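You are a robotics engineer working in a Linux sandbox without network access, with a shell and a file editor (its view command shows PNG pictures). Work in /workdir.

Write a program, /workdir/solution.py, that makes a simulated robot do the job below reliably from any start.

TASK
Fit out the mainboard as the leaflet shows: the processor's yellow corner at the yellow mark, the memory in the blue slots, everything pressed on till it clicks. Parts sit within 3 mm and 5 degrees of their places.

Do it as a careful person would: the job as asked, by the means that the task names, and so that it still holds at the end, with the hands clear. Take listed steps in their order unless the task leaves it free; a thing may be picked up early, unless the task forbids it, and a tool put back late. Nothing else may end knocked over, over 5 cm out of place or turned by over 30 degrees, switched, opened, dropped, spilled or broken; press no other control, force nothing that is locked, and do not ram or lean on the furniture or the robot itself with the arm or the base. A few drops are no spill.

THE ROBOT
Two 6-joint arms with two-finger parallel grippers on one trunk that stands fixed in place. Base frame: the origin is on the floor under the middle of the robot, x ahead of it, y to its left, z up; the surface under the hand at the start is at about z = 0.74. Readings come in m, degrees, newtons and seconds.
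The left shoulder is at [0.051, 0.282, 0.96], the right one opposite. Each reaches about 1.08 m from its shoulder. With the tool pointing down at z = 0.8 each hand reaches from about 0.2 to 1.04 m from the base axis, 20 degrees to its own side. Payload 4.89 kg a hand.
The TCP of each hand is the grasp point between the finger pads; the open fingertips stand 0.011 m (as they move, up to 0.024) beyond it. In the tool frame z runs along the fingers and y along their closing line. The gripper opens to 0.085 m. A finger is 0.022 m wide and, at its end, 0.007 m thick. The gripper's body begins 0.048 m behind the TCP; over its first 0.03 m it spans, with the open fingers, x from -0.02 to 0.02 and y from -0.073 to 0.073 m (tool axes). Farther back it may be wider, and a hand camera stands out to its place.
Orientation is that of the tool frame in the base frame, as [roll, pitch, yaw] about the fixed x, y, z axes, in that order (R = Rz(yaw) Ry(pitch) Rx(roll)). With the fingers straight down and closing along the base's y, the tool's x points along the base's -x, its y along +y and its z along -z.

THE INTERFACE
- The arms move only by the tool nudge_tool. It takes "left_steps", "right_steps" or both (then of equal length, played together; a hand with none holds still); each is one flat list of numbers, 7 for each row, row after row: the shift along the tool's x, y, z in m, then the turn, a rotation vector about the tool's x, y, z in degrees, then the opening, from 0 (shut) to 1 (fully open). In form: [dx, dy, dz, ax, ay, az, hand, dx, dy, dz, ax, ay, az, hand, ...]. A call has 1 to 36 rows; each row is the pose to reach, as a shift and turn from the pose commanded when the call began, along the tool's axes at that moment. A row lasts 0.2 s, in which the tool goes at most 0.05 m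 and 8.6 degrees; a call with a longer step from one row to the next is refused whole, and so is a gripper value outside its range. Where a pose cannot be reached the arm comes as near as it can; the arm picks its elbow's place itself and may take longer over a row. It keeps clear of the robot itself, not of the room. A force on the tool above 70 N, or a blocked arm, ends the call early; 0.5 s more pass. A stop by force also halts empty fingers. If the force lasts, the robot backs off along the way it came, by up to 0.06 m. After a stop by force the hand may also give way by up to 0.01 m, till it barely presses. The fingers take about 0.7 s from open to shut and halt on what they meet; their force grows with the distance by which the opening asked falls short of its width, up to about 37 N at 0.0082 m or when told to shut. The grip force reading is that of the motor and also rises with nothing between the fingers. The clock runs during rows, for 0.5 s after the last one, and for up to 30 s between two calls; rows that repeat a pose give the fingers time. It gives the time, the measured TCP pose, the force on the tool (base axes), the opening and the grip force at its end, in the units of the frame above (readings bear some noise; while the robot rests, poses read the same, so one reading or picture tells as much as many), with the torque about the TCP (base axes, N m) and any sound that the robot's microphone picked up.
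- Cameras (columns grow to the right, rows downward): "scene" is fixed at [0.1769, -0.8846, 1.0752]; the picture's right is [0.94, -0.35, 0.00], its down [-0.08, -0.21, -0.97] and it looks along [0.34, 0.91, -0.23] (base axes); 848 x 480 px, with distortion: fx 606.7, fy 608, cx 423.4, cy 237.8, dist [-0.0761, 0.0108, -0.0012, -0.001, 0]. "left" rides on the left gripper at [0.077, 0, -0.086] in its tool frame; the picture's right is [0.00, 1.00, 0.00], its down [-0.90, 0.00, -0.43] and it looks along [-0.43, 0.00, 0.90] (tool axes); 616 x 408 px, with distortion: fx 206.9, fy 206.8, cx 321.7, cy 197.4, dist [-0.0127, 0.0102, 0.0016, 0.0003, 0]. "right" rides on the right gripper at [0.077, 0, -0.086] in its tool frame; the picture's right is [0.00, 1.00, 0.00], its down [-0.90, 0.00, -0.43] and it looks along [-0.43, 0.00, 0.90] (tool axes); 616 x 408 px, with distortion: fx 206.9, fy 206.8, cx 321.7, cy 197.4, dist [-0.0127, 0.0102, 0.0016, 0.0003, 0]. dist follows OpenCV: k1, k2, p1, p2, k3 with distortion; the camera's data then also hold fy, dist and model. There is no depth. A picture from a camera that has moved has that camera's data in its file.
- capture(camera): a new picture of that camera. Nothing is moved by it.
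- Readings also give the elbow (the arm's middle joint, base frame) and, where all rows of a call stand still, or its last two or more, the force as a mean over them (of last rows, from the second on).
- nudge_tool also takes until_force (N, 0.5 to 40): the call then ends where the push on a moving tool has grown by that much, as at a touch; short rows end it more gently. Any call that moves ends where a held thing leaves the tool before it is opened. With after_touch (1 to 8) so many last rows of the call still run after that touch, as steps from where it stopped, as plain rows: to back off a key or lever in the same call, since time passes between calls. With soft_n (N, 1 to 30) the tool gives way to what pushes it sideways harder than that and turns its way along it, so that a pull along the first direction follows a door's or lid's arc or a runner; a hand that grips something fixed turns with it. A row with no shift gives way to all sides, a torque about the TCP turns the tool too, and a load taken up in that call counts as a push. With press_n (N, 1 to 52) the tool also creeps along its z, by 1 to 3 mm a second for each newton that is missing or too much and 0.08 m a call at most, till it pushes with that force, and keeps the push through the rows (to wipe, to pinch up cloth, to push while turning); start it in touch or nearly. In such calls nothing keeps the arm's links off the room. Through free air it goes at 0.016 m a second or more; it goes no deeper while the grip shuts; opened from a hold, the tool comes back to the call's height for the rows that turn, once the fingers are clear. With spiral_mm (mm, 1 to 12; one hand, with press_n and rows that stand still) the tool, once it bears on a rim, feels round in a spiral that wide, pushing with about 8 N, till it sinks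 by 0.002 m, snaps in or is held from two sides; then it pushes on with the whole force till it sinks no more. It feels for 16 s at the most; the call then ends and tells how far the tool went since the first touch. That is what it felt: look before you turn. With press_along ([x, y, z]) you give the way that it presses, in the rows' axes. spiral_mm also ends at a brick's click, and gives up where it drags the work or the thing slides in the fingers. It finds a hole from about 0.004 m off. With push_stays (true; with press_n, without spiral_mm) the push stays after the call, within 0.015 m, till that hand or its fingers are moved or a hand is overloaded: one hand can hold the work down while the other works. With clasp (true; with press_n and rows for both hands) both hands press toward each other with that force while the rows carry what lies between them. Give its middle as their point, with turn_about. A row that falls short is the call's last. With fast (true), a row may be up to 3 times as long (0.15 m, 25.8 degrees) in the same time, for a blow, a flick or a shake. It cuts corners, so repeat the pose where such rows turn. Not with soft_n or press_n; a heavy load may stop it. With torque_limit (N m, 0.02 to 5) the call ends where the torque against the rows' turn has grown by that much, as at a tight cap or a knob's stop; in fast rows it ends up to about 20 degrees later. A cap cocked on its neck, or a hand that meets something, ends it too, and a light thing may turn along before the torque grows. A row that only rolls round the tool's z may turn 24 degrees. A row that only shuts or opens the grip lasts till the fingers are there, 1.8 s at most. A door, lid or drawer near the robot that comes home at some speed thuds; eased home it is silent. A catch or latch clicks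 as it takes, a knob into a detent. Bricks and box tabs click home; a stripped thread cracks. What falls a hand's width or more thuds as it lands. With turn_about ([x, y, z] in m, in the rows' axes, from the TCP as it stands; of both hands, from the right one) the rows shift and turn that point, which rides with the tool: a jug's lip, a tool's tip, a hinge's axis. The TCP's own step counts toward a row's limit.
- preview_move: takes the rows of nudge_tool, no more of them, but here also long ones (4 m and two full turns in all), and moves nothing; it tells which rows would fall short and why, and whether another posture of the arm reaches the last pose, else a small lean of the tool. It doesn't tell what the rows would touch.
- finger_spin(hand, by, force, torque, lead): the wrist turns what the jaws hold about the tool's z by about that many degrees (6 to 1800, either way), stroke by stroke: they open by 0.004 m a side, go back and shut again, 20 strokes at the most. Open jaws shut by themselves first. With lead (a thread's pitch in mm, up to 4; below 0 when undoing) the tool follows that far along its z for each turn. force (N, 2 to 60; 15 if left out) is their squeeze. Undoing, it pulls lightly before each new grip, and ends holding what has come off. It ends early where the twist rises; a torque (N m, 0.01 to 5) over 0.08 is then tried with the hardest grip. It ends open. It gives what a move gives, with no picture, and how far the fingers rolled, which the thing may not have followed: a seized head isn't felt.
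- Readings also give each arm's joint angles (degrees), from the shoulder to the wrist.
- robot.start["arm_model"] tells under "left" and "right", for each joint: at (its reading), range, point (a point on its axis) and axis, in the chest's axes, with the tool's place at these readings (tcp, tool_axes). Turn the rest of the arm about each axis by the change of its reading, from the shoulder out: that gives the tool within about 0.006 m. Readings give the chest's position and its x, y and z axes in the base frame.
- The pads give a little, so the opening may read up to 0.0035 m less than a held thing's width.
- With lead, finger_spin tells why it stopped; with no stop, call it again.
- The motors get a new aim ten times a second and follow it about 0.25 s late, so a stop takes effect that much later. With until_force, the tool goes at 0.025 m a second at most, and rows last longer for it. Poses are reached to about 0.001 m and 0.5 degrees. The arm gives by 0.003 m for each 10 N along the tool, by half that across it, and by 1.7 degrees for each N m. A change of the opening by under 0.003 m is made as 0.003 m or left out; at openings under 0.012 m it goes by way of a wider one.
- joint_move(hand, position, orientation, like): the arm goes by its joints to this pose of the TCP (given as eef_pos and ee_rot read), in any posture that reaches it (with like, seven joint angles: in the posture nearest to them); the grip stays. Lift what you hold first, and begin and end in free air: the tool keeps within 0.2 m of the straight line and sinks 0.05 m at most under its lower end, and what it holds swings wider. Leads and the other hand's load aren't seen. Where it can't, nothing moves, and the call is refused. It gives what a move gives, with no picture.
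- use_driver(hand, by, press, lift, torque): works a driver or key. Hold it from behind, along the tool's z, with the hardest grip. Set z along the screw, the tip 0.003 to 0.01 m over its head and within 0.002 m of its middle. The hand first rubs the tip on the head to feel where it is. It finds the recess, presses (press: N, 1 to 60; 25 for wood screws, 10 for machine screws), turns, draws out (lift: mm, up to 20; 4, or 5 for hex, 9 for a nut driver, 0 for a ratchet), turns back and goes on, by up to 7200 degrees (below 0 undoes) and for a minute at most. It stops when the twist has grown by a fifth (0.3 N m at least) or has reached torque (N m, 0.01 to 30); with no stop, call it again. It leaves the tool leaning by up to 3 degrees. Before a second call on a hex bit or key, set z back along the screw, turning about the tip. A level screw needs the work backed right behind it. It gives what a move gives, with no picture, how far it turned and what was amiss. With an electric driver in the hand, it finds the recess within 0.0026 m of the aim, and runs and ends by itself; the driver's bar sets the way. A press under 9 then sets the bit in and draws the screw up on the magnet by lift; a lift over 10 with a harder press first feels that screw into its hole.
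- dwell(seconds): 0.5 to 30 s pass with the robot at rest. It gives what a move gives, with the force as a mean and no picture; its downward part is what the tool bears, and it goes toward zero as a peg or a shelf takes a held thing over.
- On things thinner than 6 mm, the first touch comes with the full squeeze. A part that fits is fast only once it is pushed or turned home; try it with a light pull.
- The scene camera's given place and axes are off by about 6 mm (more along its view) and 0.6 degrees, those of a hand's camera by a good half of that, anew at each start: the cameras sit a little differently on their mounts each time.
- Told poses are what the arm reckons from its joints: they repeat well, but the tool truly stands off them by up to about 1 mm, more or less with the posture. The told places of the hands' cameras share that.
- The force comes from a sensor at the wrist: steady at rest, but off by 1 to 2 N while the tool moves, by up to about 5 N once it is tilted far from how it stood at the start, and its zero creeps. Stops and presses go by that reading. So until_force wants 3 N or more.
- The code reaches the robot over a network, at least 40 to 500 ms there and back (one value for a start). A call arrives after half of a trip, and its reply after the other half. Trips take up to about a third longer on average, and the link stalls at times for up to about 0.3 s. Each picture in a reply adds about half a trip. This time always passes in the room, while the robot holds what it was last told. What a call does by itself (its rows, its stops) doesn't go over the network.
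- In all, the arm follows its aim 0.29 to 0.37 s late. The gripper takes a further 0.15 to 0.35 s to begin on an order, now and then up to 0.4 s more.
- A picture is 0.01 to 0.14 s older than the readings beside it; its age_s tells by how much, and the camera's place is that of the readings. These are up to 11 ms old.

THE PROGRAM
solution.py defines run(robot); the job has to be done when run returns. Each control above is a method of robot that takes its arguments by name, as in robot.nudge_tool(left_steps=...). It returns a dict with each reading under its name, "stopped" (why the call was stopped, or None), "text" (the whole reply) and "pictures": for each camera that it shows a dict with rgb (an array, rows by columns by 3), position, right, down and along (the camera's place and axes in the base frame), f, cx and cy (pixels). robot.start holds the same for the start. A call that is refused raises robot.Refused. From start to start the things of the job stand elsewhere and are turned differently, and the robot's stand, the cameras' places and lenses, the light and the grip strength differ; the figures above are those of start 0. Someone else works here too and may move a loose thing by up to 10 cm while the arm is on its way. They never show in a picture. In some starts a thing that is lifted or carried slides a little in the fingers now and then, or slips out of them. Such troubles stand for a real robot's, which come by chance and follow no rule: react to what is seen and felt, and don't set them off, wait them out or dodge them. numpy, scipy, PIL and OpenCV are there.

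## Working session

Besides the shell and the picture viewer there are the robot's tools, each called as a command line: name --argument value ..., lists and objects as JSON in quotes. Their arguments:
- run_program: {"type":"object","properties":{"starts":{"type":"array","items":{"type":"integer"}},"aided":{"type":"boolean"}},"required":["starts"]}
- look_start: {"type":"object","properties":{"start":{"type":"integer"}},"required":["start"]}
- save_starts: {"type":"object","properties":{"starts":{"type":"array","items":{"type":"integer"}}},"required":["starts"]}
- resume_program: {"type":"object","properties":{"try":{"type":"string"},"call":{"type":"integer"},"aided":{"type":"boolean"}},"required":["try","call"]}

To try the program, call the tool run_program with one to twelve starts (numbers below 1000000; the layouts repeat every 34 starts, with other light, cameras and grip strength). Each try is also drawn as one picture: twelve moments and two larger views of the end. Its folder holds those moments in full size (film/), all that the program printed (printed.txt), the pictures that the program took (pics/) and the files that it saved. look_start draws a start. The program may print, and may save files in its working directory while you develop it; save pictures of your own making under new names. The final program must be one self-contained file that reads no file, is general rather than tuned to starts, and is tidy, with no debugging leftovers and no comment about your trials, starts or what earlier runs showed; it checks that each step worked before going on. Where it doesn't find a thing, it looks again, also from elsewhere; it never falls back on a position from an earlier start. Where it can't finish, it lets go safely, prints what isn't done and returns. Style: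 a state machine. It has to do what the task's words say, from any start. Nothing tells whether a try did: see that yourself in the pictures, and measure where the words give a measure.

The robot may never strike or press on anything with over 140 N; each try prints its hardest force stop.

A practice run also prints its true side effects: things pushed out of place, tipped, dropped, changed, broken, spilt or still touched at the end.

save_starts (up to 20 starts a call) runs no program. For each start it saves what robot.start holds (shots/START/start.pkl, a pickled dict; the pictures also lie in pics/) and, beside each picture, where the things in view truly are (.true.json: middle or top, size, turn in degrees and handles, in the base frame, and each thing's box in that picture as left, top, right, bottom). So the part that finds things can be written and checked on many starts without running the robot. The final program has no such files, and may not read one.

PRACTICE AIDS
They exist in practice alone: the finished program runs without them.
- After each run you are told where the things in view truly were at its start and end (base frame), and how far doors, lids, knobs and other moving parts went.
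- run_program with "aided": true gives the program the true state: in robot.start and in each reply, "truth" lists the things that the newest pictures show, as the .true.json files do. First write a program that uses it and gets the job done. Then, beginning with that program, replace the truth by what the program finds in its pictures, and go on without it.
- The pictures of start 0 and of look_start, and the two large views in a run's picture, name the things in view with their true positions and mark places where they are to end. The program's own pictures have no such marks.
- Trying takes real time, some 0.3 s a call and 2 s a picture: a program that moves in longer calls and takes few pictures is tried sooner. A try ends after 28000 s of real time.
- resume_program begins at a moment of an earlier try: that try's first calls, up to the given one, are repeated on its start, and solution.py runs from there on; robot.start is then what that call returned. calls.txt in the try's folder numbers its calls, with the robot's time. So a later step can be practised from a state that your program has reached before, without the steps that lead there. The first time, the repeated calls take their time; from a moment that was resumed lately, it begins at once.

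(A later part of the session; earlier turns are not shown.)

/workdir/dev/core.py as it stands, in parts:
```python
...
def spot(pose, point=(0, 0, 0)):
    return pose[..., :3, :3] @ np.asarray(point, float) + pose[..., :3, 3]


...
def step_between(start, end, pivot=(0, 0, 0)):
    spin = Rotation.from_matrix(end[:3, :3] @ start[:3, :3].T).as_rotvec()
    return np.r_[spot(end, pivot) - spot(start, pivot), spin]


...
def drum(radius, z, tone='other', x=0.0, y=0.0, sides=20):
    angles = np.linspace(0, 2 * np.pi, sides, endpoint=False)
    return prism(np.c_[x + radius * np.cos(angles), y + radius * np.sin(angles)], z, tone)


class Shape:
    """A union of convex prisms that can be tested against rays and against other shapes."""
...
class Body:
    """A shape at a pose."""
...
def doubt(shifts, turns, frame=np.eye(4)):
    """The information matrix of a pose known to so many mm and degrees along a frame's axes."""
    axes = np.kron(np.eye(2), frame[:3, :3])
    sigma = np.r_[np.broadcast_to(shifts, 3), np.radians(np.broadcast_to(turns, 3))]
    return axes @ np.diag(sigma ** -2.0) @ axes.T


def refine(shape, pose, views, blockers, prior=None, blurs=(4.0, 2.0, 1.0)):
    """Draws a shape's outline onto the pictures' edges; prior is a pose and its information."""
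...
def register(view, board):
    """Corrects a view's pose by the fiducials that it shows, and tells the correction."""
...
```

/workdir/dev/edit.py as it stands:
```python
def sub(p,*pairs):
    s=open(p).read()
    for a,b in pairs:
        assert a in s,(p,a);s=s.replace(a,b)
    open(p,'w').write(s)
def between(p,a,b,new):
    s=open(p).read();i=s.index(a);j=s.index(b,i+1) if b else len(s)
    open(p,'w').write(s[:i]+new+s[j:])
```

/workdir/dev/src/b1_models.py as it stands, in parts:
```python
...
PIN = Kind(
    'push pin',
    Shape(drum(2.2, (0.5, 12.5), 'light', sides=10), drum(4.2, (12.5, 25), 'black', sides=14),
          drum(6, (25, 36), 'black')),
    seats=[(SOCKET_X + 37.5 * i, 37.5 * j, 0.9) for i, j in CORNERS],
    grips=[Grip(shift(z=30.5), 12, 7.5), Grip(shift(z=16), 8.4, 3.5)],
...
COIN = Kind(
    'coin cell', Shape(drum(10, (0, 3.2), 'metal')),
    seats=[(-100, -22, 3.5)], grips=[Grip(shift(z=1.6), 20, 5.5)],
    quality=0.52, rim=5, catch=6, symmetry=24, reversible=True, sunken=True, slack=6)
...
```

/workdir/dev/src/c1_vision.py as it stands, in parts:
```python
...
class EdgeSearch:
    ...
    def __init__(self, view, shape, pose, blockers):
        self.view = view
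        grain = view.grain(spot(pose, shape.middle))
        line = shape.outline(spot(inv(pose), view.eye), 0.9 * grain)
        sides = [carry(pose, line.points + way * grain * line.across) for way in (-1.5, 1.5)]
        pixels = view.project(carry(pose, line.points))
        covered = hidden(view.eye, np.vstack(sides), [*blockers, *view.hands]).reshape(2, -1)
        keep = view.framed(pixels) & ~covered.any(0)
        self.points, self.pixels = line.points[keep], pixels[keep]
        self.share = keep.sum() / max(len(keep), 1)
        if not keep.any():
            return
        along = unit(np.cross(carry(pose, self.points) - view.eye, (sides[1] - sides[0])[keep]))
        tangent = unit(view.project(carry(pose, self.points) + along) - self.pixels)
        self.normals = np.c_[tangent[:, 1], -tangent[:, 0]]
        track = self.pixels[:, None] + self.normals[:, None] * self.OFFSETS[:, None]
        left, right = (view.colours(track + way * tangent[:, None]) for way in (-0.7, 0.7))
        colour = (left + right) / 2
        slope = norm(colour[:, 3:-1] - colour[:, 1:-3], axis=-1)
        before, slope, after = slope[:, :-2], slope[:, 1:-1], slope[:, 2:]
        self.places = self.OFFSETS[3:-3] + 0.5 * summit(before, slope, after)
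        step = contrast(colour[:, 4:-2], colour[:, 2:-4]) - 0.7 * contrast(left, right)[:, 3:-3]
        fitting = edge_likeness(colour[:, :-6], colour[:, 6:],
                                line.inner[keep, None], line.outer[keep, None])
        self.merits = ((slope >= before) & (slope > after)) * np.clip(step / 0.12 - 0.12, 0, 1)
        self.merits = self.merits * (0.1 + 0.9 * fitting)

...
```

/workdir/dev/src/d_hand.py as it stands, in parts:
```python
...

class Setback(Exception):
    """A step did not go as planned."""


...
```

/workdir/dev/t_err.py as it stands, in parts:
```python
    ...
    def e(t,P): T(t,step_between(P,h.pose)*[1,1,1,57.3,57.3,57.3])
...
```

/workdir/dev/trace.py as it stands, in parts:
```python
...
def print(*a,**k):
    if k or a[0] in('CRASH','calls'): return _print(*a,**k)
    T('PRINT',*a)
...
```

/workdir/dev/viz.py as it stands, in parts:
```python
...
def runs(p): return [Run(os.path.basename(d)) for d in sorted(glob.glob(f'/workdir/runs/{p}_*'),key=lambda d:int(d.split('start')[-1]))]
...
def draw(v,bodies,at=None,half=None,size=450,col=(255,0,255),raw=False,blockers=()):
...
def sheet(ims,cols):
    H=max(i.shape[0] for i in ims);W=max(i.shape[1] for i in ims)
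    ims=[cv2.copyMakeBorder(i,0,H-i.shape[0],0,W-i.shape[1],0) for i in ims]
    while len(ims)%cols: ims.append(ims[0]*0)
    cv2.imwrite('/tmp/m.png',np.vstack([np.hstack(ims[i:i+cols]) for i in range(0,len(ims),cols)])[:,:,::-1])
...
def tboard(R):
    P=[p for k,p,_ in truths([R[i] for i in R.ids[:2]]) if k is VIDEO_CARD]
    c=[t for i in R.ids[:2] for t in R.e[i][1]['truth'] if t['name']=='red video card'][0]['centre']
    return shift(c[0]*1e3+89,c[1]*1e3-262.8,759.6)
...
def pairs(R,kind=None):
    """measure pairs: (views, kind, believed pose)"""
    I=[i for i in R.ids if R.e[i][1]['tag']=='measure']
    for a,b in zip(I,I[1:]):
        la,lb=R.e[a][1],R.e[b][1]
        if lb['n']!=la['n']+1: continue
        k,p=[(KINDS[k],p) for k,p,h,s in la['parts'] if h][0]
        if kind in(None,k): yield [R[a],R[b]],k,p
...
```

View /workdir/start0/pics/000_scene.png

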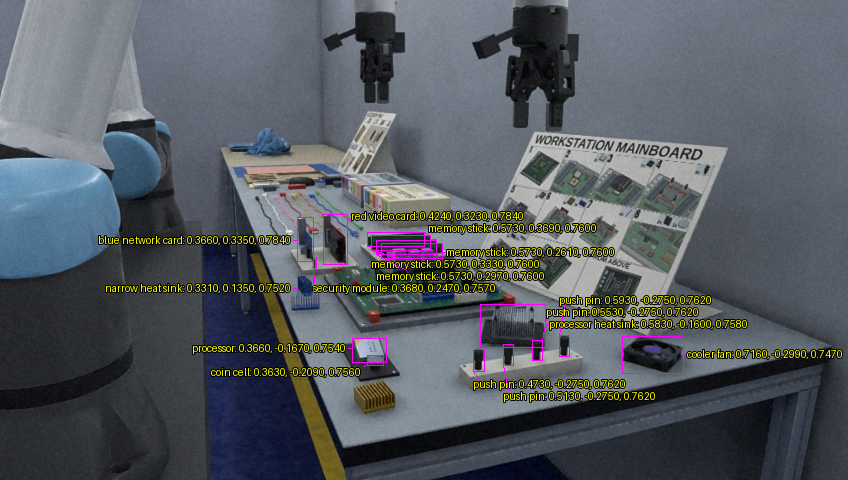

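```bash
cd /workdir/dev; for s in 24 3 7 10 2 8; do echo "--- $s"; grep -E '!!|SKIP' ../runs/013_start$s/trace.txt | ./sh | cut -c1-110 | sed -E "s/Setback\(//; s/\[.*//" | awk '{n=$1; $1=""; c[$0]++; if(c[$0]==1) o[++k]=$0; f[$0]=f[$0]" "n} END{for(i=1;i<=k;i++) print o[i], "@" f[o[i]]}' | cut -c1-150; done
```

```text
--- 24
 !! 'it stands 5.4 mm above its seat') @ 412
 !! 'it stands 4.4 mm above its seat') @ 447
 !! 'it stands 5.0 mm above its seat') @ 482 692 1006
 !! 'it stands 3.9 mm above its seat') @ 517 867 1041
 !! 'it stands 5.2 mm above its seat') @ 552 832 936 1076
 SKIP @ 552 727 902 1076 1207
 !! 'it stands 5.9 mm above its seat') @ 587
 !! 'it stands 4.1 mm above its seat') @ 622
 !! 'it stands 4.7 mm above its seat') @ 657
 !! 'it stands 5.5 mm above its seat') @ 727
 !! 'it stands 5.1 mm above its seat') @ 762
 !! 'it stands 4.3 mm above its seat') @ 797
 !! 'it stands 3.6 mm above its seat') @ 902
 !! 'it stands 4.8 mm above its seat') @ 971
 !! 'it does not come free') @ 1099 1116
 !! 'it does not sit well in the fingers') @ 1175
 !! 'the fingers cannot get at it') @ 1183 1191 1199 1207
--- 3
 !! 'it is not in sight') @ 150 208 284 342 400 851 905
 SKIP @ 400 905 1074 1181 1345 1495
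 !! 'it stands 6.0 mm above its seat') @ 739
 !! 'it stands 6.1 mm above its seat') @ 774
 !! 'it slipped out of the fingers') @ 790 1153 1281 1431
 !! 'it stands 5.6 mm above its seat') @ 934 1039
 !! 'it stands 4.0 mm above its seat') @ 969
 !! 'it stands 7.9 mm above its seat') @ 1004
 !! 'it stands 4.6 mm above its seat') @ 1074
 !! 'it stands 5.7 mm above its seat') @ 1109
 !! 'it stands 5.8 mm above its seat') @ 1144
 !! 'the fingers cannot get at it') @ 1167 1181 1296 1317 1345 1453 1467 1481 1495
 !! 'it does not sit well in the fingers') @ 1205
 !! 'it does not come free') @ 1361 1379
--- 7
 !! 'it stands 5.5 mm above its seat') @ 409
 !! 'it stands 4.9 mm above its seat') @ 444 619
 !! 'it stands 5.7 mm above its seat') @ 479 654 689
 !! 'it stands 4.5 mm above its seat') @ 514
 !! 'it stands 4.8 mm above its seat') @ 549
 SKIP @ 549 724 910 1052
 !! 'it stands 5.1 mm above its seat') @ 584 792
 !! 'it stands 5.6 mm above its seat') @ 724 757
 !! 'it is no longer where it was seen') @ 841
 !! 'it does not sit well in the fingers') @ 867
 !! 'the fingers cannot get at it') @ 882 896 910 1007
 !! 'it does not come free') @ 926
 !! 'it is 0.4 mm above and 3.0 mm beside its place') @ 998
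 !! 'the fingers closed to 0.0 mm instead of 20 mm') @ 1022 1037 1052
--- 10
 !! 'it does not sit well in the fingers') @ 86 1007 1046
 !! 'the fingers closed to 0.0 mm instead of 32 mm') @ 107 123 139
 SKIP @ 148 610 785 960 1060 1403
 !! 'it stands 5.4 mm above its seat') @ 470 645 960
 !! 'it stands 5.7 mm above its seat') @ 505
 !! 'it stands 4.2 mm above its seat') @ 540 575
 !! 'it stands 3.8 mm above its seat') @ 610
 !! 'it stands 5.5 mm above its seat') @ 680 855
 !! 'it stands 3.7 mm above its seat') @ 715 785
 !! 'it stands 5.1 mm above its seat') @ 750
 !! 'it stands 5.3 mm above its seat') @ 820
 !! 'it stands 4.4 mm above its seat') @ 890
 !! 'it stands 5.2 mm above its seat') @ 925
 !! 'it stands 4.9 mm above its seat') @ 996
 !! 'stopped in row 8 (right hand): the held thing left the tool; the commanded pose is now the me @ 1033
 !! 'the fingers cannot get at it') @ 1060 1186 1226
 !! 'it does not come free') @ 1076 1094
 !! 'it is 1.8 mm above and 3.4 mm beside its place') @ 1165
 !! 'it is not in sight') @ 1317 1403
--- 2
 !! 'it stands 2.7 mm above its seat') @ 127
 !! 'it stands 5.3 mm above its seat') @ 427 636
 !! 'it stands 4.1 mm above its seat') @ 462
 !! 'it stands 5.4 mm above its seat') @ 496
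 !! 'it slipped out of the fingers') @ 498 562 943 1083
 !! 'it is not in sight') @ 546
 SKIP @ 546 740 914 999 1144
 !! 'it stands 5.5 mm above its seat') @ 671
 !! 'it stands 5.7 mm above its seat') @ 705
 !! 'it stands 5.1 mm above its seat') @ 740 809
 !! 'it stands 5.9 mm above its seat') @ 774
 !! 'it stands 3.9 mm above its seat') @ 844
 !! 'it stands 4.3 mm above its seat') @ 879
 !! 'it stands 4.4 mm above its seat') @ 914
 !! 'the fingers cannot get at it') @ 957 971 985 999
 !! 'it does not come free') @ 1014 1032
 !! 'the fingers closed to 0.0 mm instead of 20 mm') @ 1104 1120 1136
 !! 'it stands 8.6 mm above its seat') @ 1174
 !! 'it stands 5.2 mm above its seat') @ 1226
--- 8
 !! 'it is 0.7 mm above and 2.1 mm beside its place') @ 98
 !! 'it stands 5.8 mm above its seat') @ 474
 !! 'it stands 5.5 mm above its seat') @ 509 614 926
 !! 'it stands 4.3 mm above its seat') @ 544
 !! 'it stands 5.7 mm above its seat') @ 579
 SKIP @ 614 789 961 1050 1202
 !! 'it stands 5.4 mm above its seat') @ 649 684
 !! 'it stands 6.1 mm above its seat') @ 719
 !! 'it stands 6.7 mm above its seat') @ 754
 !! 'it stands 4.6 mm above its seat') @ 789
 !! 'it stands 5.9 mm above its seat') @ 821 961
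 !! 'it stands 4.4 mm above its seat') @ 856
 !! 'it stands 4.0 mm above its seat') @ 891
 !! 'it does not sit well in the fingers') @ 993
 !! 'the fingers cannot get at it') @ 1008 1022 1036 1050
 !! 'it does not come free') @ 1066 1084
 !! 'it does not meet its seat') @ 1146 1160 1174 1188 1202
```

```bash
cd /workdir/dev; ./tr 013_start24 '== locate memory' 34 | grep -v refine; echo; ./tr 013_start24 '== locate coin' 30 | grep -v refine; echo;  ./tr 013_start10 '== locate processor' 26 | grep -v refine
```

```text
382 == locate memory stick
390 end [59.4 201.4 -16.3 y-0.1 t0.1] T [ 0.4 -0.1 0.7] yaw 0.0 tilt 0.0
390 == pick memory stick
390 plan_route l(w1.3 o23 y-0 t0 c0.0+0.0)=>l(w1.3 o5 y-0 t0 c0.1+0.0)
396 feel l 45 5N -> False [59.1 200.5 31.6 y0.0 t0.1] F[-0.1 0.2 0.2] w23.2 c 1
397 grip l 0.0 -> 3.4 F[-0.1 0.4 0. ]
398 feel l 30 18N -> False [59.5 200.5 61.7 y0.0 t0.1] F[ 0. 0.1 -0.9] w3.4 c 1
398 end [59.8 200.8 13.8 y-0.1 t0.1] T [-0. 0.4 0.6] yaw 0.0 tilt 1.0
398 == measure memory stick
404 plan_route l(w3.4 o7 y-0 t0 c0.1+0.0)=>l(w3.4 o7 y-0 t0 c0.1+0.0)
404 end [-65.5 0.5 89.7 y-35.2 t0.1] T [ 0.4 0.1 -0.3] yaw -35.0 tilt 0.0
404 inhand change [-0.7 0.1 0.7 0.1 0.2 -0. ] q 0.36
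404 == insert memory stick
411 feel l 25 9N -> True [42.4 -72.5 55.0 y0.2 t0.6] F[-1. -0.3 -0.1] w3.4 c 1
412 !! Setback('it stands 5.4 mm above its seat') ['[42.7 -72.4 63.6 y0.2 t0.6]', '[-187.4 -541.6 240.9 y0.3 t0.3]']
412 end [42.4 -72.4 16.4 y0.0 t0.4] T [ 0.9 -0.6 -0. ] yaw 0.0 tilt 1.0
412 == recover memory stick
413 feel l 25 18N -> False [43.0 -72.8 88.5 y0.2 t0.6] F[ 0. -0.3 -1. ] w3.4 c 1
413 end [42.7 -72.8 41.3 y0.0 t0.4] T [ 0.6 -0.2 0.1] yaw 0.0 tilt 1.0
413 == measure memory stick
419 plan_route l(w3.4 o7 y-0 t0 c0.1+0.0)=>l(w3.4 o7 y-0 t0 c0.1+0.0)
419 end [-63.8 1.1 89.7 y-35.4 t0.5] T [ 0.8 -0.5 -0.3] yaw -36.0 tilt 0.0
419 inhand change [ 0.1 0.1 0.2 0.2 -0.1 -0. ] q 0.36
419 == insert memory stick
426 feel l 25 9N -> True [42.1 -73.2 55.0 y0.4 t0.5] F[-0.3 -0.2 -0.4] w3.4 c 1
431 feel l 25 9N -> True [42.8 -72.6 55.5 y-0.1 t0.5] F[-0.3 -0.1 0.6] w3.4 c 1
436 feel l 25 9N -> True [42.6 -72.1 55.4 y0.4 t0.5] F[ 0.3 -0.1 -0.1] w3.4 c 1
441 feel l 25 9N -> True [42.3 -71.7 55.1 y0.0 t0.4] F[-0.7 -0.3 0. ] w3.4 c 1
446 feel l 25 9N -> True [42.6 -73.5 54.0 y-0.1 t0.4] F[-0.1 -0.3 1.1] w3.4 c 1
447 !! Setback('it stands 4.4 mm above its seat') ['[42.4 -73.4 61.6 y-0.1 t0.4]', '[-187.4 -541.4 240.5 y0.5 t0.3]']
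447 end [42.2 -73.1 14.6 y-0.3 t0.0] T [ 1.1 0.2 -0.2] yaw 0.0 tilt 0.0

1150 == locate coin cell
1157 end [-148.5 -269.5 -5.7 y-1.2 t0.0] T [ 0.9 -0.5 0.1] yaw 0.0 tilt 0.0
1157 == pick coin cell
1157 plan_route r(w20.0 o42 y-2 t0 c0.0+0.0)=>r(w20.0 o26 y-0 t0 c1.1+0.0)
1163 feel r 45 5N -> False [-148.3 -269.6 17.1 y-1.2 t0.1] F[0.4 0.1 0.2] w42.2 c 7
1164 grip r 0.0 -> 20.1 F[0.6 0. 0.2]
1165 feel r 30 18N -> False [-148.2 -269.6 47.5 y-1.2 t0.1] F[ 0.4 0.3 -0.3] w20.1 c 7
1165 end [-148.4 -269.5 24.7 y-1.2 t0.0] T [ 0.8 -0.4 -0.3] yaw 0.0 tilt 2.0
1165 == measure coin cell
1171 plan_route NONE
1173 feel r 115 5N -> True [-74.7 -278.0 4.0 y0.5 t0.2] F[0.5 1.1 0.6] w20.1 c 7
1174 grip r 34.1 -> 34.6 F[0.3 0.7 0.3]
1175 feel r 45 20N -> False [-75.4 -278.1 48.8 y0.5 t0.2] F[ 0.7 0.7 -0.9] w34.6 c 7
1175 !! Setback('it does not sit well in the fingers') ['[-194.0 418.4 240.7 y0.4 t0.2]', '[-75.4 -278.1 48.8 y0.5 t0.2]']
1175 end [-75.5 -277.9 -18.0 y0.5 t10.1] T [ 0.7 -0.6 -1.6] yaw 2.0 tilt 0.0
1175 == recover coin cell
1176 grip r 34.6 -> 34.6 F[ 0.4 0.4 -0.4]
1177 feel r 45 20N -> False [-74.9 -278.3 93.8 y0.5 t0.2] F[ 0.5 -0.2 -1.1] w34.6 c 7
1177 end [-75.2 -278.0 -5.7 y-1.2 t0.0] T [ 0.7 -0.6 -13.9] yaw 2.0 tilt 0.0
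1177 == locate coin cell
1183 end [-75.6 -278.1 -19.0 y-1.6 t13.2] T [ 0.7 -0.6 -0.5] yaw 2.0 tilt 0.0
1183 == pick coin cell
1183 plan_route NONE
1183 !! Setback('the fingers cannot get at it') ['[-194.0 418.4 240.7 y0.4 t0.2]', '[-80.1 -278.2 81.0 y0.4 t0.1]']

61 == locate processor
68 end [-150.4 -208.9 -5.7 y0.1 t0.1] T [ 0. -0.2 -0.6] yaw 0.0 tilt 0.0
68 == pick processor
68 plan_route r(w37.5 o60 y0 t0 c0.0+0.0)=>r(w37.5 o46 y0 t0 c1.0+0.0)
74 feel r 45 5N -> False [-150.9 -208.9 14.4 y-0.1 t0.1] F[0.3 0. 0. ] w59.2 c 0
75 grip r 0.0 -> 37.6 F[0.3 0. 0.2]
76 feel r 30 18N -> False [-151.0 -209.0 44.9 y-0.1 t0.1] F[ 0.7 0.1 -1.1] w37.6 c 0
76 end [-150.9 -208.9 24.7 y0.1 t0.1] T [ 0.4 -0.1 -0. ] yaw 0.0 tilt 1.0
76 == measure processor
82 plan_route NONE
84 feel r 115 5N -> True [56.7 -247.4 2.9 y0.2 t0.4] F[ 1. -0.2 0.3] w37.6 c 0
85 grip r 51.6 -> 51.6 F[ 0.7 -0.3 0.2]
86 feel r 45 20N -> False [56.6 -247.6 47.6 y0.2 t0.4] F[ 0.1 -0.4 -0.9] w51.6 c 0
86 !! Setback('it does not sit well in the fingers') ['[-143.4 469.4 240.7 y0.2 t0.2]', '[56.6 -247.6 47.6 y0.2 t0.4]']
86 end [57.0 -247.5 -17.0 y0.4 t0.0] T [ 0.5 -0.1 -3.4] yaw 0.0 tilt 0.0
86 == recover processor
87 grip r 51.6 -> 51.6 F[ 0.2 -0.4 -0.6]
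88 feel r 45 20N -> False [56.6 -247.4 92.2 y0.2 t0.4] F[ 0.6 -0.4 -0.6] w51.6 c 0
88 end [57.0 -247.5 -5.7 y0.1 t0.1] T [ 0.5 -0.1 -14.6] yaw 0.0 tilt 0.0
88 == locate processor
```

```bash
cd /workdir/dev; cat t_phys.py; cat ../runs/014_start24/trace.txt | tail -n +12 | ./sh | grep -v -E 'refine|register' | head -70
```

```text
def tr(h,name):
    h.look();L=[t for t in h.robot.last['truth'] if name in t['name']]
    if not L: return T('no truth')
    t=min(L,key=lambda t:norm(np.array(t['centre'])*1e3-spot(h.pose)))
    T('TRUE',name,np.array(t['centre'])*1e3-spot(BENCH[0].board),t['yaw'],t['tilt'],'hand',B(h.pose),'w %.1f'%h.width)
def _exp(J):
    b=J.bench;L,R=b.hands;mode=int(b.board[0,3]*100)%2
    def get(k):
        J.todo=[(k,k.seats[0])];J.choose();J.locate()
        J.route=plan_route(b,J.part,J.seat,list(product([b.nearer_hand(J.part.middle)],grasps_of(k))));s=J.route.start;J.part.pose=s.pose;J.aim(s);J.seize(s);return s.hand
    h=get(MODULE);T('gripforce',h.robot.last['left_gripper_force'])
    for rep in range(2):
        z0=spot(h.pose)[Z]
        for i in range(8):
            h.play([shift(z=3)@h.pose]*3);T('pull',i,B(h.pose),h.force,h.robot.last['left_moment'])
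            if spot(h.pose)[Z]>z0+5: break
        tr(h,'module')
        h.feel(30,5)
    J.let_go(h,25)
    for k,w in ((COIN,20),(PROCESSOR,37.5)):
        h=get(k);h.feel(30,18,(0,0,1),slow=0)
        P=free_patch(b,J.part);b.travel(h,shift(z=60)@P);h.feel(45,5);h.load.hand_to(None);h.grip(w+8);h.move(shift(z=60)@P);tr(h,k.name)
        for slack,extra in ((8,0),(8,2),(20,0),(8,-1)):
            t=[t for t in h.robot.last['truth'] if t['name']==k.name][0]
            Q=shift(t['centre'][0]*1e3,t['centre'][1]*1e3,b.table)@turn('z',(t['yaw']+45)%90-45 if k is PROCESSOR else 0)
            h.opening=w+slack;h.move(shift(z=40)@Q);h.feel(25,5);T('   slack',slack,'extra',extra,'tip %.1f'%(spot(h.pose)[Z]-fingertip(h.width)-b.table))
            h.play([shift(z=-extra)@h.pose]*2);h.grip(0);h.move(shift(z=40)@Q);h.play([h.pose]*10);tr(h,k.name)
            h.feel(25,5);h.grip(w+10);h.move(shift(z=50)@Q);h.look()
    for o in (0,70):
        h.opening=o;h.move(shift(-40,0,45)@Q);h.feel(40,5);T('open',o,'tip %.1f'%(spot(h.pose)[Z]-fingertip(h.width)-b.table));h.move(shift(-40,0,45)@Q)
    J.todo=[];return State.DONE
def _sv(J): _quick(J);return _exp(J)
Job.survey=_sv;Job.PATIENCE=0
61 search [-168.8 -132.5 -20.5 y-24.4 t0.0] q0.50
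61 == choose 
61 == locate security module
67 end [-145.8 186.0 -16.8 y0.6 t0.1] T [ 0.7 0.3 -0.5] yaw 0.0 tilt 0.0
67 plan_route l(w18.0 o31 y0 t0 c0.7+0.0)=>l(w18.0 o24 y-0 t0 c0.0+0.0)
74 feel l 45 5N -> False [-146.4 186.3 22.3 y0.5 t0.6] w31.5 c 0
75 grip l 0.0 -> 17.9
75 gripforce 38.2
76 pull 0 [-146.4 186.3 22.4 y0.4 t0.6] [ 0.7 -0.1 -5.5] [0.03, 0.06, 0.0]
77 pull 1 [-146.2 186.3 27.3 y0.4 t0.6] [ 0. 0.1 -0.1] [-0.01, 0.0, 0.0]
78 TRUE module [-144.2 187.1 2.7] -90.0 1 hand [-146.2 186.3 27.3 y0.4 t0.6] w 17.9
79 feel l 30 5N -> True [-146.0 186.2 23.0 y0.4 t0.6] w17.9 c 0
80 pull 0 [-146.7 186.7 25.8 y0.4 t0.7] [1.1 0.1 0.2] [-0.01, -0.06, 0.01]
81 pull 1 [-146.8 186.8 28.7 y0.4 t0.6] [ 0.4 0.3 -0.7] [-0.03, -0.04, 0.01]
82 TRUE module [-144.2 187.1 3.7] -90.0 0 hand [-146.8 186.8 28.7 y0.4 t0.6] w 17.9
83 feel l 30 5N -> True [-146.4 186.7 23.0 y0.4 t0.6] w17.9 c 0
84 grip l 25.0 -> 24.7
85 feel l 45 20N -> False [-146.8 186.6 67.7 y0.4 t0.6] w24.7 c 0
85 == choose security module
85 == locate coin cell
93 end [-148.5 -269.3 -5.4 y6.3 t0.0] T [ 0.7 -0.3 -0.5] yaw 0.0 tilt 0.0
93 plan_route r(w20.0 o42 y6 t0 c0.0+0.0)=>r(w20.0 o26 y-0 t0 c1.1+0.0)
99 feel r 45 5N -> False [-148.3 -269.0 18.6 y6.0 t0.4] w42.2 c 0
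100 grip r 0.0 -> 0.0
100 PRINT coin cell, SURVEY: the fingers closed to 0.0 mm instead of 20 mm
100 PRINT SKIP coin cell
100 SKIP
100 == choose coin cell
100 == finish coin cell
101 PRINT the right hand stays where it is: stopped in row 3 (right hand): the held thing left the tool; the commanded pose is now the measured one
101 PRINT the mainboard is fitted out
101 end [-148.5 -269.6 -5.4 y-173.7 t0.0] T [ 0.7 -9. -3.5] yaw -23.0 tilt 57.0
```

```bash
cd /workdir/dev; cat ../runs/014_start10/trace.txt | ./sh | grep -E 'pull|TRUE|slack|grip r 0|open|gripforce' | cut -c1-120 | head -60
```

```text
74 gripforce 27.1
75 pull 0 [-144.7 187.1 21.6 y-0.0 t0.1] [ 0.3 -0.4 -8.2] [-0.01, -0.05, 0.0]
76 pull 1 [-144.4 187.0 26.9 y-0.0 t0.1] [-0.1 -0.2 0.5] [0.03, -0.01, -0.01]
77 TRUE module [-145. 186.7 2.9] -90.0 1 hand [-144.4 187.0 26.9 y-0.0 t0.1] w 17.9
79 pull 0 [-144.6 187.1 25.1 y-0.0 t0.1] [-0.2 -0.3 0.6] [0.05, -0.03, -0.01]
80 pull 1 [-144.5 186.9 28.2 y-0.0 t0.1] [-0.3 -0.2 0.2] [0.01, -0.04, -0.01]
81 TRUE module [-145. 186.7 3.9] -90.0 0 hand [-144.5 186.9 28.2 y-0.0 t0.1] w 17.9
99 grip r 0.0 -> 20.0
107 TRUE coin cell [ 56. -202.3 -18.1] -93.0 0 hand [55.7 -202.3 40.1 y-0.1 t0.1] w 28.9
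109 slack 8 extra 0 tip -0.9
111 grip r 0.0 -> 20.0
114 TRUE coin cell [ 55. -202.3 -1.1] -93.0 8 hand [54.9 -202.3 19.7 y-0.6 t0.1] w 20.0
120 slack 8 extra 2 tip -0.7
122 grip r 0.0 -> 20.0
125 TRUE coin cell [ 56. -203.3 -4.1] -94.0 0 hand [55.5 -203.4 17.9 y-0.1 t0.3] w 20.0
131 slack 20 extra 0 tip -0.8
133 grip r 0.0 -> 20.0
136 TRUE coin cell [ 56. -203.3 -3.1] -95.0 4 hand [55.5 -203.6 18.7 y-0.2 t0.1] w 20.0
142 slack 8 extra -1 tip -0.7
144 grip r 0.0 -> 20.0
147 TRUE coin cell [ 56. -204.3 -3.1] -96.0 4 hand [55.7 -204.3 19.8 y-0.2 t0.1] w 20.0
165 grip r 0.0 -> 37.6
173 TRUE processor [ 87. -262.3 -18.1] -90.0 0 hand [85.3 -262.2 40.6 y-0.2 t0.1] w 45.6
175 slack 8 extra 0 tip -0.6
177 grip r 0.0 -> 32.0
180 TRUE processor [ 85. -262.3 -4.1] -90.0 0 hand [86.2 -262.8 17.9 y-0.1 t0.3] w 32.0
186 slack 8 extra 2 tip -0.6
188 grip r 0.0 -> 32.0
191 TRUE processor [ 84. -262.3 -7.1] -90.0 0 hand [85.1 -262.4 15.3 y-0.2 t0.1] w 32.0
197 slack 20 extra 0 tip -0.9
199 grip r 0.0 -> 32.0
202 TRUE processor [ 83. -262.3 -7.1] -90.0 0 hand [82.8 -262.6 15.2 y-0.1 t0.0] w 32.0
208 slack 8 extra -1 tip -0.9
210 grip r 0.0 -> 32.0
213 TRUE processor [ 82. -262.3 -4.1] -90.0 0 hand [82.3 -262.4 18.6 y-0.1 t0.2] w 32.0
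219 open 0 tip -1.0
222 open 70 tip -0.6
```

```bash
cd /workdir/dev; cat slips.py | head -20; for s in 2 3 4 7 8 10; do echo "-- $s"; grep -n -i -B3 'left the tool' ../runs/008_start$s/printed.txt | cut -c1-150 | head -8; done; for s in 2 3; do grep -B4 'slipped out' ../runs/013_start$s/trace.txt | grep -v PRINT | ./sh | cut -c1-125 | grep -E '!!|feel'; done
```

```text
import re,sys,glob
for d in sorted(glob.glob('runs/008_*')):
    print('#####',d)
    L=open(d+'/printed.txt').read().split('\n')
    cur=None;prev=None
    for l in L:
        if l.startswith('====='): cur=l[6:];prev=None;continue
        if l.startswith('MOVED'): print('   ',cur,'|',l);continue
        m=re.match(r'\s+IN (\S+) (\S+) (.*?) \[(.*?)\] yaw (\S+) tilt (\S+) w (\S+) (\S+) at \[(.*)\]',l)
        if m:
            t,tag,n,p,yaw,tilt,w,f,at=m.groups();p=[float(x) for x in p.split()]
            st=(tag,p,float(yaw),float(tilt),float(w),f,t)
            if prev and tag in('lift','high','carry','over'):
                dp=max(abs(a-b) for a,b in zip(p,prev[1]));dy=abs((st[2]-prev[2]+180)%360-180);dt=abs(st[3]-prev[3])
                if dp>1.3 or dy>1.5 or dt>1.5: print('   ',cur,prev,'->',st)
            prev=st
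        elif l.strip() and ('left the' in l or 'slip' in l or 'thud' in l): print('     >>',cur,l[:300])
-- 2
-- 3
116-===== memory stick
117-  IN 252.5 shut memory stick [-0.3  0.6 31.8] yaw 270 tilt 2 w 0.0037 26.4 at [ 60. 201. 760.]
118-  IN 254.2 lift memory stick [-0.5 -0.5 31.9] yaw 270 tilt 2 w 0.0037 26.9 at [ 60. 200. 780.]
119: left t 255.9 p [0.6733 0.2607 0.8801] err [ 0.3 -0.3  0.1] [ 0.   0.2 -0.1] f [-0.4  0.4 -0.2] m [-0.06 -0.06  0.  ] w 0.0 25.7 stopped in row 4 
-- 4
11-===== processor heat sink
12-  IN 34.4 shut processor heat sink [ 0.4  1.  12.9] yaw 90 tilt 0 w 0.058 31.0 at [   9. -201.  758.]
13-  IN 36.2 lift processor heat sink [-0.1  0.7 12.3] yaw 90 tilt 0 w 0.058 30.2 at [   9. -201.  778.]
14: right t 37.9 p [ 0.5721 -0.142   0.8766] err [ 0.1 -1.  -3.4] [-0.1  0.1 -0.1] f [ 0.1  0.7 -1.2] m [-0.12  0.02 -0.01] w 0.0268 1.8 stopped in ro
--
157-  IN 363.4 done memory stick [  0.1  -1.3 101.6] yaw 270 tilt 0 w 0.0047 0.1 at [ 42.  72. 778.]
158-===== security module
159-  IN 371.8 shut security module [ 0.1  0.3 28.2] yaw 360 tilt 1 w 0.0044 27.6 at [-145.  187.  757.]
-- 7
-- 8
-- 10
497 feel l 25 18N -> False [42.5 -72.9 88.8 y0.3 t0.1] w3.6 c 1
498 !! Setback('it slipped out of the fingers') ['[42.1 -72.9 137.0 y0.3 t0.0]', '[-193.5 -490.2 239.7 y0.1 t0.2]']
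560 feel l 30 18N -> False [58.5 237.1 61.5 y-0.2 t0.1] w3.6 c 1
562 !! Setback('it slipped out of the fingers') ['[-48.7 33.2 139.1 y-30.2 t0.1]', '[-192.5 -489.6 241.6 y0.2 t0.1]']
943 !! Setback('it slipped out of the fingers') ['[42.3 90.0 136.6 y-0.1 t0.6]', '[-194.7 -490.4 239.4 y-0.1 t0.4]']
1081 feel r 30 18N -> False [-153.5 -270.9 48.2 y-4.6 t0.2] w19.5 c 7
1083 !! Setback('it slipped out of the fingers') ['[-196.9 469.4 239.8 y0.6 t0.1]', '[-117.7 -158.2 127.0 y20.5 t0.1]']
788 feel l 25 9N -> True [41.8 -72.5 59.6 y0.3 t0.2] w3.7 c 2
790 !! Setback('it slipped out of the fingers') ['[41.8 -71.8 72.2 y-0.2 t0.8]', '[-195.5 -539.8 240.9 y-0.2 t0.2]']
1153 !! Setback('it slipped out of the fingers') ['[41.8 72.1 133.3 y-0.5 t0.5]', '[-192.5 -541.4 239.1 y0.1 t0.2]']
1278 feel l 25 9N -> True [41.3 89.8 59.4 y-0.2 t0.8] w3.7 c 2
1281 !! Setback('it slipped out of the fingers') ['[42.3 90.1 68.3 y-0.2 t0.7]', '[-191.4 -541.0 239.6 y0.1 t0.2]']
1429 feel r 30 18N -> False [-150.7 -268.5 48.5 y2.1 t0.4] w20.1 c 6
1431 !! Setback('it slipped out of the fingers') ['[-192.7 419.7 239.7 y-0.1 t0.4]', '[-81.0 -51.2 126.3 y44.8 t0.2]']
```

```bash
cd /workdir/dev; ./py <<'EOF'
ims=[]
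for n,k in (('0','processor'),('14','processor'),('19','processor'),('11','coin cell'),('17','coin cell'),('18','coin cell')):
    R=Run('010_start'+n);vs=R.tag(k)[:3]
    t=[t for t in vs[-1].l['truth'] if t['name']==k][0];c=np.array(t['centre'])*1e3
    print(n,k,c-spot(tboard(R)),t['yaw'],t['tilt'])
    for v in vs[:2]: ims.append(draw(v,[],c,50,300))
sheet(ims,4)
EOF
```

```text
0 processor [-147.  -227.2   -5.6] -91.0 24
14 processor [-153.  -223.2   -4.6] -90.0 30
19 processor [-147.  -223.2   -4.6] -91.0 29Traceback (most recent call last):
  File "/workdir/dev/_tmp.py", line 5, in <module>
    t=[t for t in vs[-1].l['truth'] if t['name']==k][0];c=np.array(t['centre'])*1e3
                  ~~^^^^
IndexError: list index out of range
```

View /tmp/m.png

```text
The path /tmp/m.png does not exist. Please provide a valid path.
```

```bash
cd /workdir/dev; ./py <<'EOF'
ims=[]
for n,k in (('0','processor'),('14','processor'),('19','processor'),('11','coin cell'),('17','coin cell'),('18','coin cell')):
    R=Run('010_start'+n);vs=R.tag(k)[:3] or R.tag('processor')[:3]
    t=[t for i in R.ids for t in R.e[i][1]['truth'] if t['name']==k]
    if not t: print(n,'none');continue
    t=t[-1];c=np.array(t['centre'])*1e3
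    print(n,k,c-spot(tboard(R)),t['yaw'],t['tilt'],len(vs))
    for v in vs[:2]: ims.append(draw(v,[],c,50,300))
sheet(ims,4)
EOF
```

```text
0 processor [-147.  -227.2   -5.6] -91.0 24 3
14 processor [-153.  -223.2   -4.6] -90.0 30 3
19 processor [-147.  -223.2   -4.6] -91.0 29 3
11 coin cell [-152.  -257.2   -8.6] -97.0 40 0
17 coin cell [-176.  -263.2  -14.6] -104.0 25 0
18 coin cell [-160.  -267.2   -7.6] -100.0 47 3
```

View /tmp/m.png

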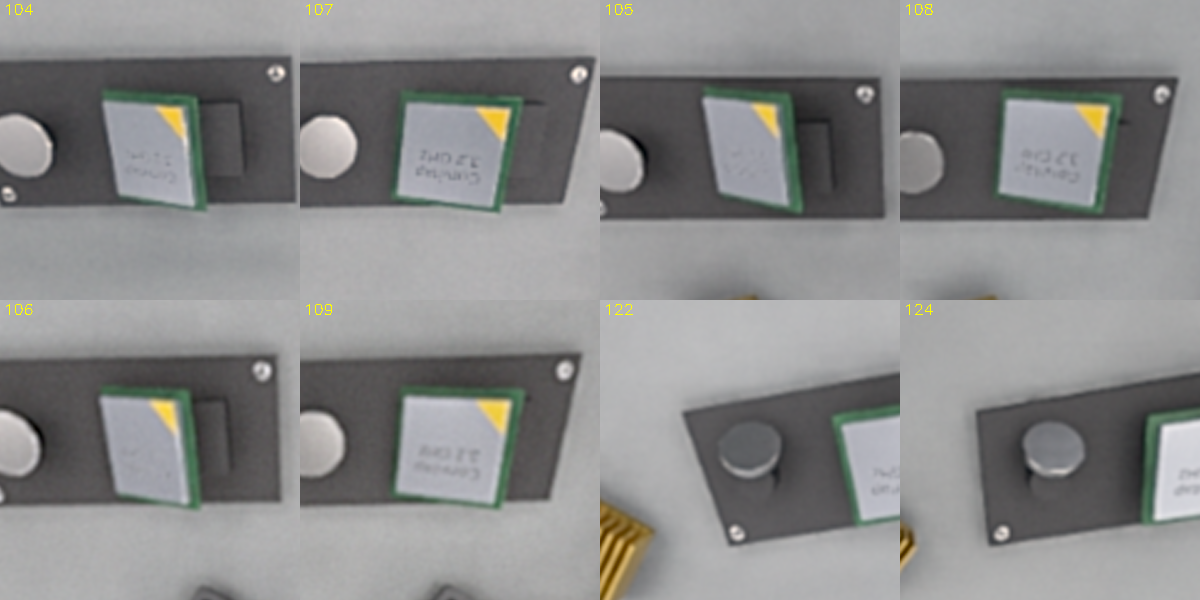

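```bash
cd /workdir/dev; ./py <<'EOF'
ims=[]
for n,K,j in (('7',PIN,0),('10',PIN,1),('7',COIN,0),('8',COIN,0)):
    R=Run('013_start'+n);vs,k,p=list(pairs(R,K))[j]
    b=vs[0].l['board'];c=register(vs[0],b);register(vs[1],b);held=c@vs[0].l['hands'][0][0];p=c@p
    f=refine(k.shape,p,vs,[],(p,doubt((3,.15,4),(.4,6,.15),held)))
    print(n,k.name,step_between(inv(held)@p,inv(held)@f.pose,k.shape.middle)*[1,1,1,57,57,57],f.quality)
    for v in vs: ims.append(draw(v,[Body(k.shape,f.pose)],spot(p,k.shape.middle),28,300))
sheet(ims,4)
EOF
```

```text
7 push pin [ 0.42 -0.12 -0.04  0.03 -3.    0.  ] 0.37731959737014337
10 push pin [ 0.41 -0.09 -0.24 -0.01 -2.89  0.  ] 0.35207869361588956
7 coin cell [-0.22  0.19  1.46 -0.03  7.73  0.  ] 0.3819017610883305
8 coin cell [-0.67 -0.08  1.42 -0.03  7.78  0.  ] 0.3413448917410347
```

View /tmp/m.png

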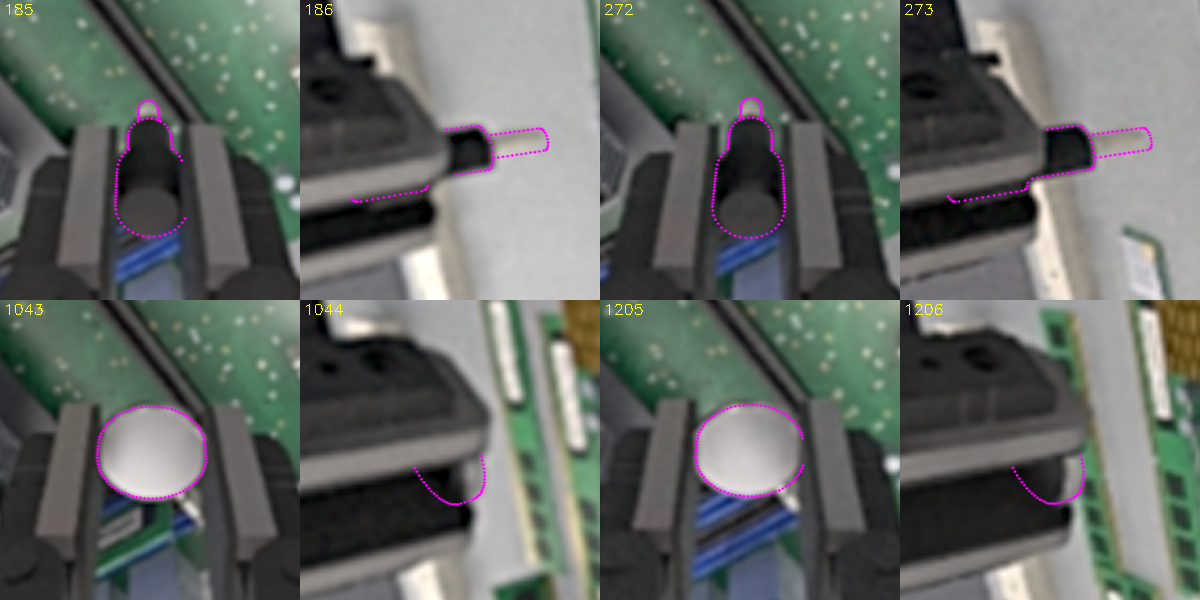

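```bash
cd /workdir/dev; python3 - <<'EOF'
from edit import *
sub('src/c1_vision.py',("for way in (-1.5, 1.5)]","for way in (-2.5, 2.5)]"))
sub('src/b1_models.py',("'coin cell', Shape(drum(10, (0, 3.2), 'metal')),","'coin cell', Shape(drum(10, (0.1, 3.1), 'plain'), drum(9.7, (0, 3.2), 'metal')),"))
EOF
./py <<'EOF'
import collections
S=collections.defaultdict(list)
for R in runs('013'):
    seen=0
    for vs,k,p in pairs(R):
        i=R.ids.index(vs[0].i)
        if R.e[R.ids[i-1]][1]['tag']!='pick': continue
        b=vs[0].l['board'];c=register(vs[0],b);register(vs[1],b);held=c@vs[0].l['hands'][0][0];p=c@p
        f=refine(k.shape,p,vs,[],(p,doubt((3,.15,4),(.4,6,.15),held)))
        S[k.name].append([*(step_between(inv(held)@p,inv(held)@f.pose)*[1,1,1,57,57,57])[[0,2,4]],f.quality])
        if k is COIN:
            f=refine(k.shape,p,vs[:1],[],(p,doubt((3,.15,4),(.4,6,.15),held)))
            S['own coin'].append([*(step_between(inv(held)@p,inv(held)@f.pose)*[1,1,1,57,57,57])[[0,2,4]],f.quality])
        R.c={}
for k,v in S.items():
    v=np.array(v);print(k,len(v),'med',np.median(v,0),'mad',np.median(abs(v-np.median(v,0)),0)*1.5,'dx',v[:6,0])
print(np.array(S['coin cell']).T);print(np.array(S['own coin']).T)
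EOF
```

```text
processor 6 med [-0.01  0.21  0.17  0.46] mad [0.22 0.57 0.4  0.01] dx [-0.12  0.18 -0.07  0.4   0.05 -0.61]
processor heat sink 6 med [ 0.09 -0.54 -0.43  0.38] mad [0.2  0.32 0.22 0.04] dx [-0.54  0.12  0.07  0.2   0.26 -0.07]
push pin 24 med [ 1.28 -0.09 -3.33  0.36] mad [0.65 0.36 1.17 0.02] dx [1.24 0.77 1.55 1.32 0.86 1.6 ]
cooler fan 7 med [-0.07 -0.06 -0.16  0.47] mad [0.44 0.18 0.07 0.03] dx [ 0.28  0.24 -0.36  0.15 -0.82 -0.11]
square heat sink 7 med [ 0.15 -0.72 -0.78  0.45] mad [0.36 0.31 1.23 0.06] dx [ 0.49 -0.97  1.87  0.35  0.15  0.05]
narrow heat sink 12 med [-0.3   0.12  0.43  0.5 ] mad [0.62 0.23 0.33 0.05] dx [-0.34  0.6  -0.54 -0.27 -1.08 -0.75]
memory stick 26 med [ 0.21  0.54 -0.18  0.33] mad [0.53 0.29 0.21 0.02] dx [ 0.53 -0.3  -0.01  0.25  0.9   0.2 ]
security module 6 med [-0.4   1.65 -0.26  0.35] mad [0.65 0.94 1.74 0.03] dx [-0.4  -0.62  0.62  0.24 -1.12 -0.4 ]
network card 6 med [-0.01  0.55 -0.2   0.43] mad [1.11 0.52 0.61 0.02] dx [ 1.29 -0.82 -0.68  1.68  0.2  -0.22]
video card 6 med [-0.29  0.68  0.05  0.48] mad [0.41 0.61 0.18 0.06] dx [ 1.15 -0.38 -0.75  0.89 -0.32 -0.26]
coin cell 4 med [-0.49  1.14  6.7   0.4 ] mad [0.21 0.18 0.57 0.03] dx [-0.23 -0.75 -0.51 -0.46]
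own coin 4 med [ 1.62 -1.54  4.9   0.66] mad [0.46 1.14 1.53 0.06] dx [ 1.49 -0.44  1.74  2.11]
[[-0.23 -0.75 -0.51 -0.46]
 [ 1.23  1.29  1.05  0.72]
 [ 6.04  6.61  6.8   8.64]
 [ 0.39  0.33  0.41  0.43]]
[[ 1.49 -0.44  1.74  2.11]
 [-1.13  0.84 -1.95 -2.66]
 [ 3.71  6.25  4.05  5.74]
 [ 0.64  0.59  0.72  0.68]]
```

```bash
cd /workdir/dev; ./py <<'EOF'
A=[[],[]];D=[]
for R in runs('013'):
  for vs,k,p in pairs(R,PIN):
    b=vs[0].l['board'];c=register(vs[0],b);register(vs[1],b);held=c@vs[0].l['hands'][0][0];p=c@p
    D.append((vs,p,held))
pickle.dump([( [ (v.rgb,) for v in vs],p) for vs,p,h in D[:0]],open('/tmp/x','wb'))
ims=[]
for j in (5,13):
    vs,p,h=D[j]
    for v in vs: ims.append(draw(v,[Body(PIN.shape,p)],spot(p,PIN.shape.middle),22,300))
sheet(ims,4)
def mk(r0=2.2,z0=.5,z1=12.5,r1=4.2,z2=25,r2=6,z3=36):
    return Shape(drum(r0,(z0,z1),'light',sides=10),drum(r1,(z1,z2),'black',sides=14),drum(r2,(z2,z3),'black'))
for kw in ({},{'r0':1.8},{'r0':2.6},{'z0':-.5},{'z0':1.5},{'z1':11.5},{'z1':13.5},{'r1':3.8},{'r1':4.6},{'z2':23.5},{'z2':26.5},{'r2':5.6},{'z3':34.5},{'z3':37.5}):
    s=mk(**kw);E=[]
    for vs,p,held in D:
        f=refine(s,p,vs,[],(p,doubt((3,.15,4),(.4,6,.15),held)));E.append([*(step_between(inv(held)@p,inv(held)@f.pose)*[1,1,1,57,57,57])[[0,2,4]],f.quality*10])
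    print(kw,np.median(E,0))
EOF
```

```text
{} [ 1.28 -0.09 -3.33  3.56]
{'r0': 1.8} [ 0.49 -0.14 -1.17  3.66]
{'r0': 2.6} [ 1.69 -0.05 -4.51  3.36]
{'z0': -0.5} [ 1.12 -0.12 -2.98  3.36]
{'z0': 1.5} [ 1.05 -0.15 -2.72  3.83]
{'z1': 11.5} [ 1.21  0.78 -3.92  3.78]
{'z1': 13.5} [ 0.76 -0.99 -1.15  3.28]
{'r1': 3.8} [ 1.17 -0.34 -2.93  3.04]
{'r1': 4.6} [ 1.38  0.2  -3.45  3.37]
{'z2': 23.5} [ 1.29 -0.03 -3.31  3.44]
{'z2': 26.5} [ 1.37 -0.09 -3.69  3.59]
{'r2': 5.6} [ 1.22 -0.07 -3.02  3.56]
{'z3': 34.5} [ 0.9   0.02 -1.93  3.54]
{'z3': 37.5} [ 1.52 -0.16 -4.95  3.49]
```

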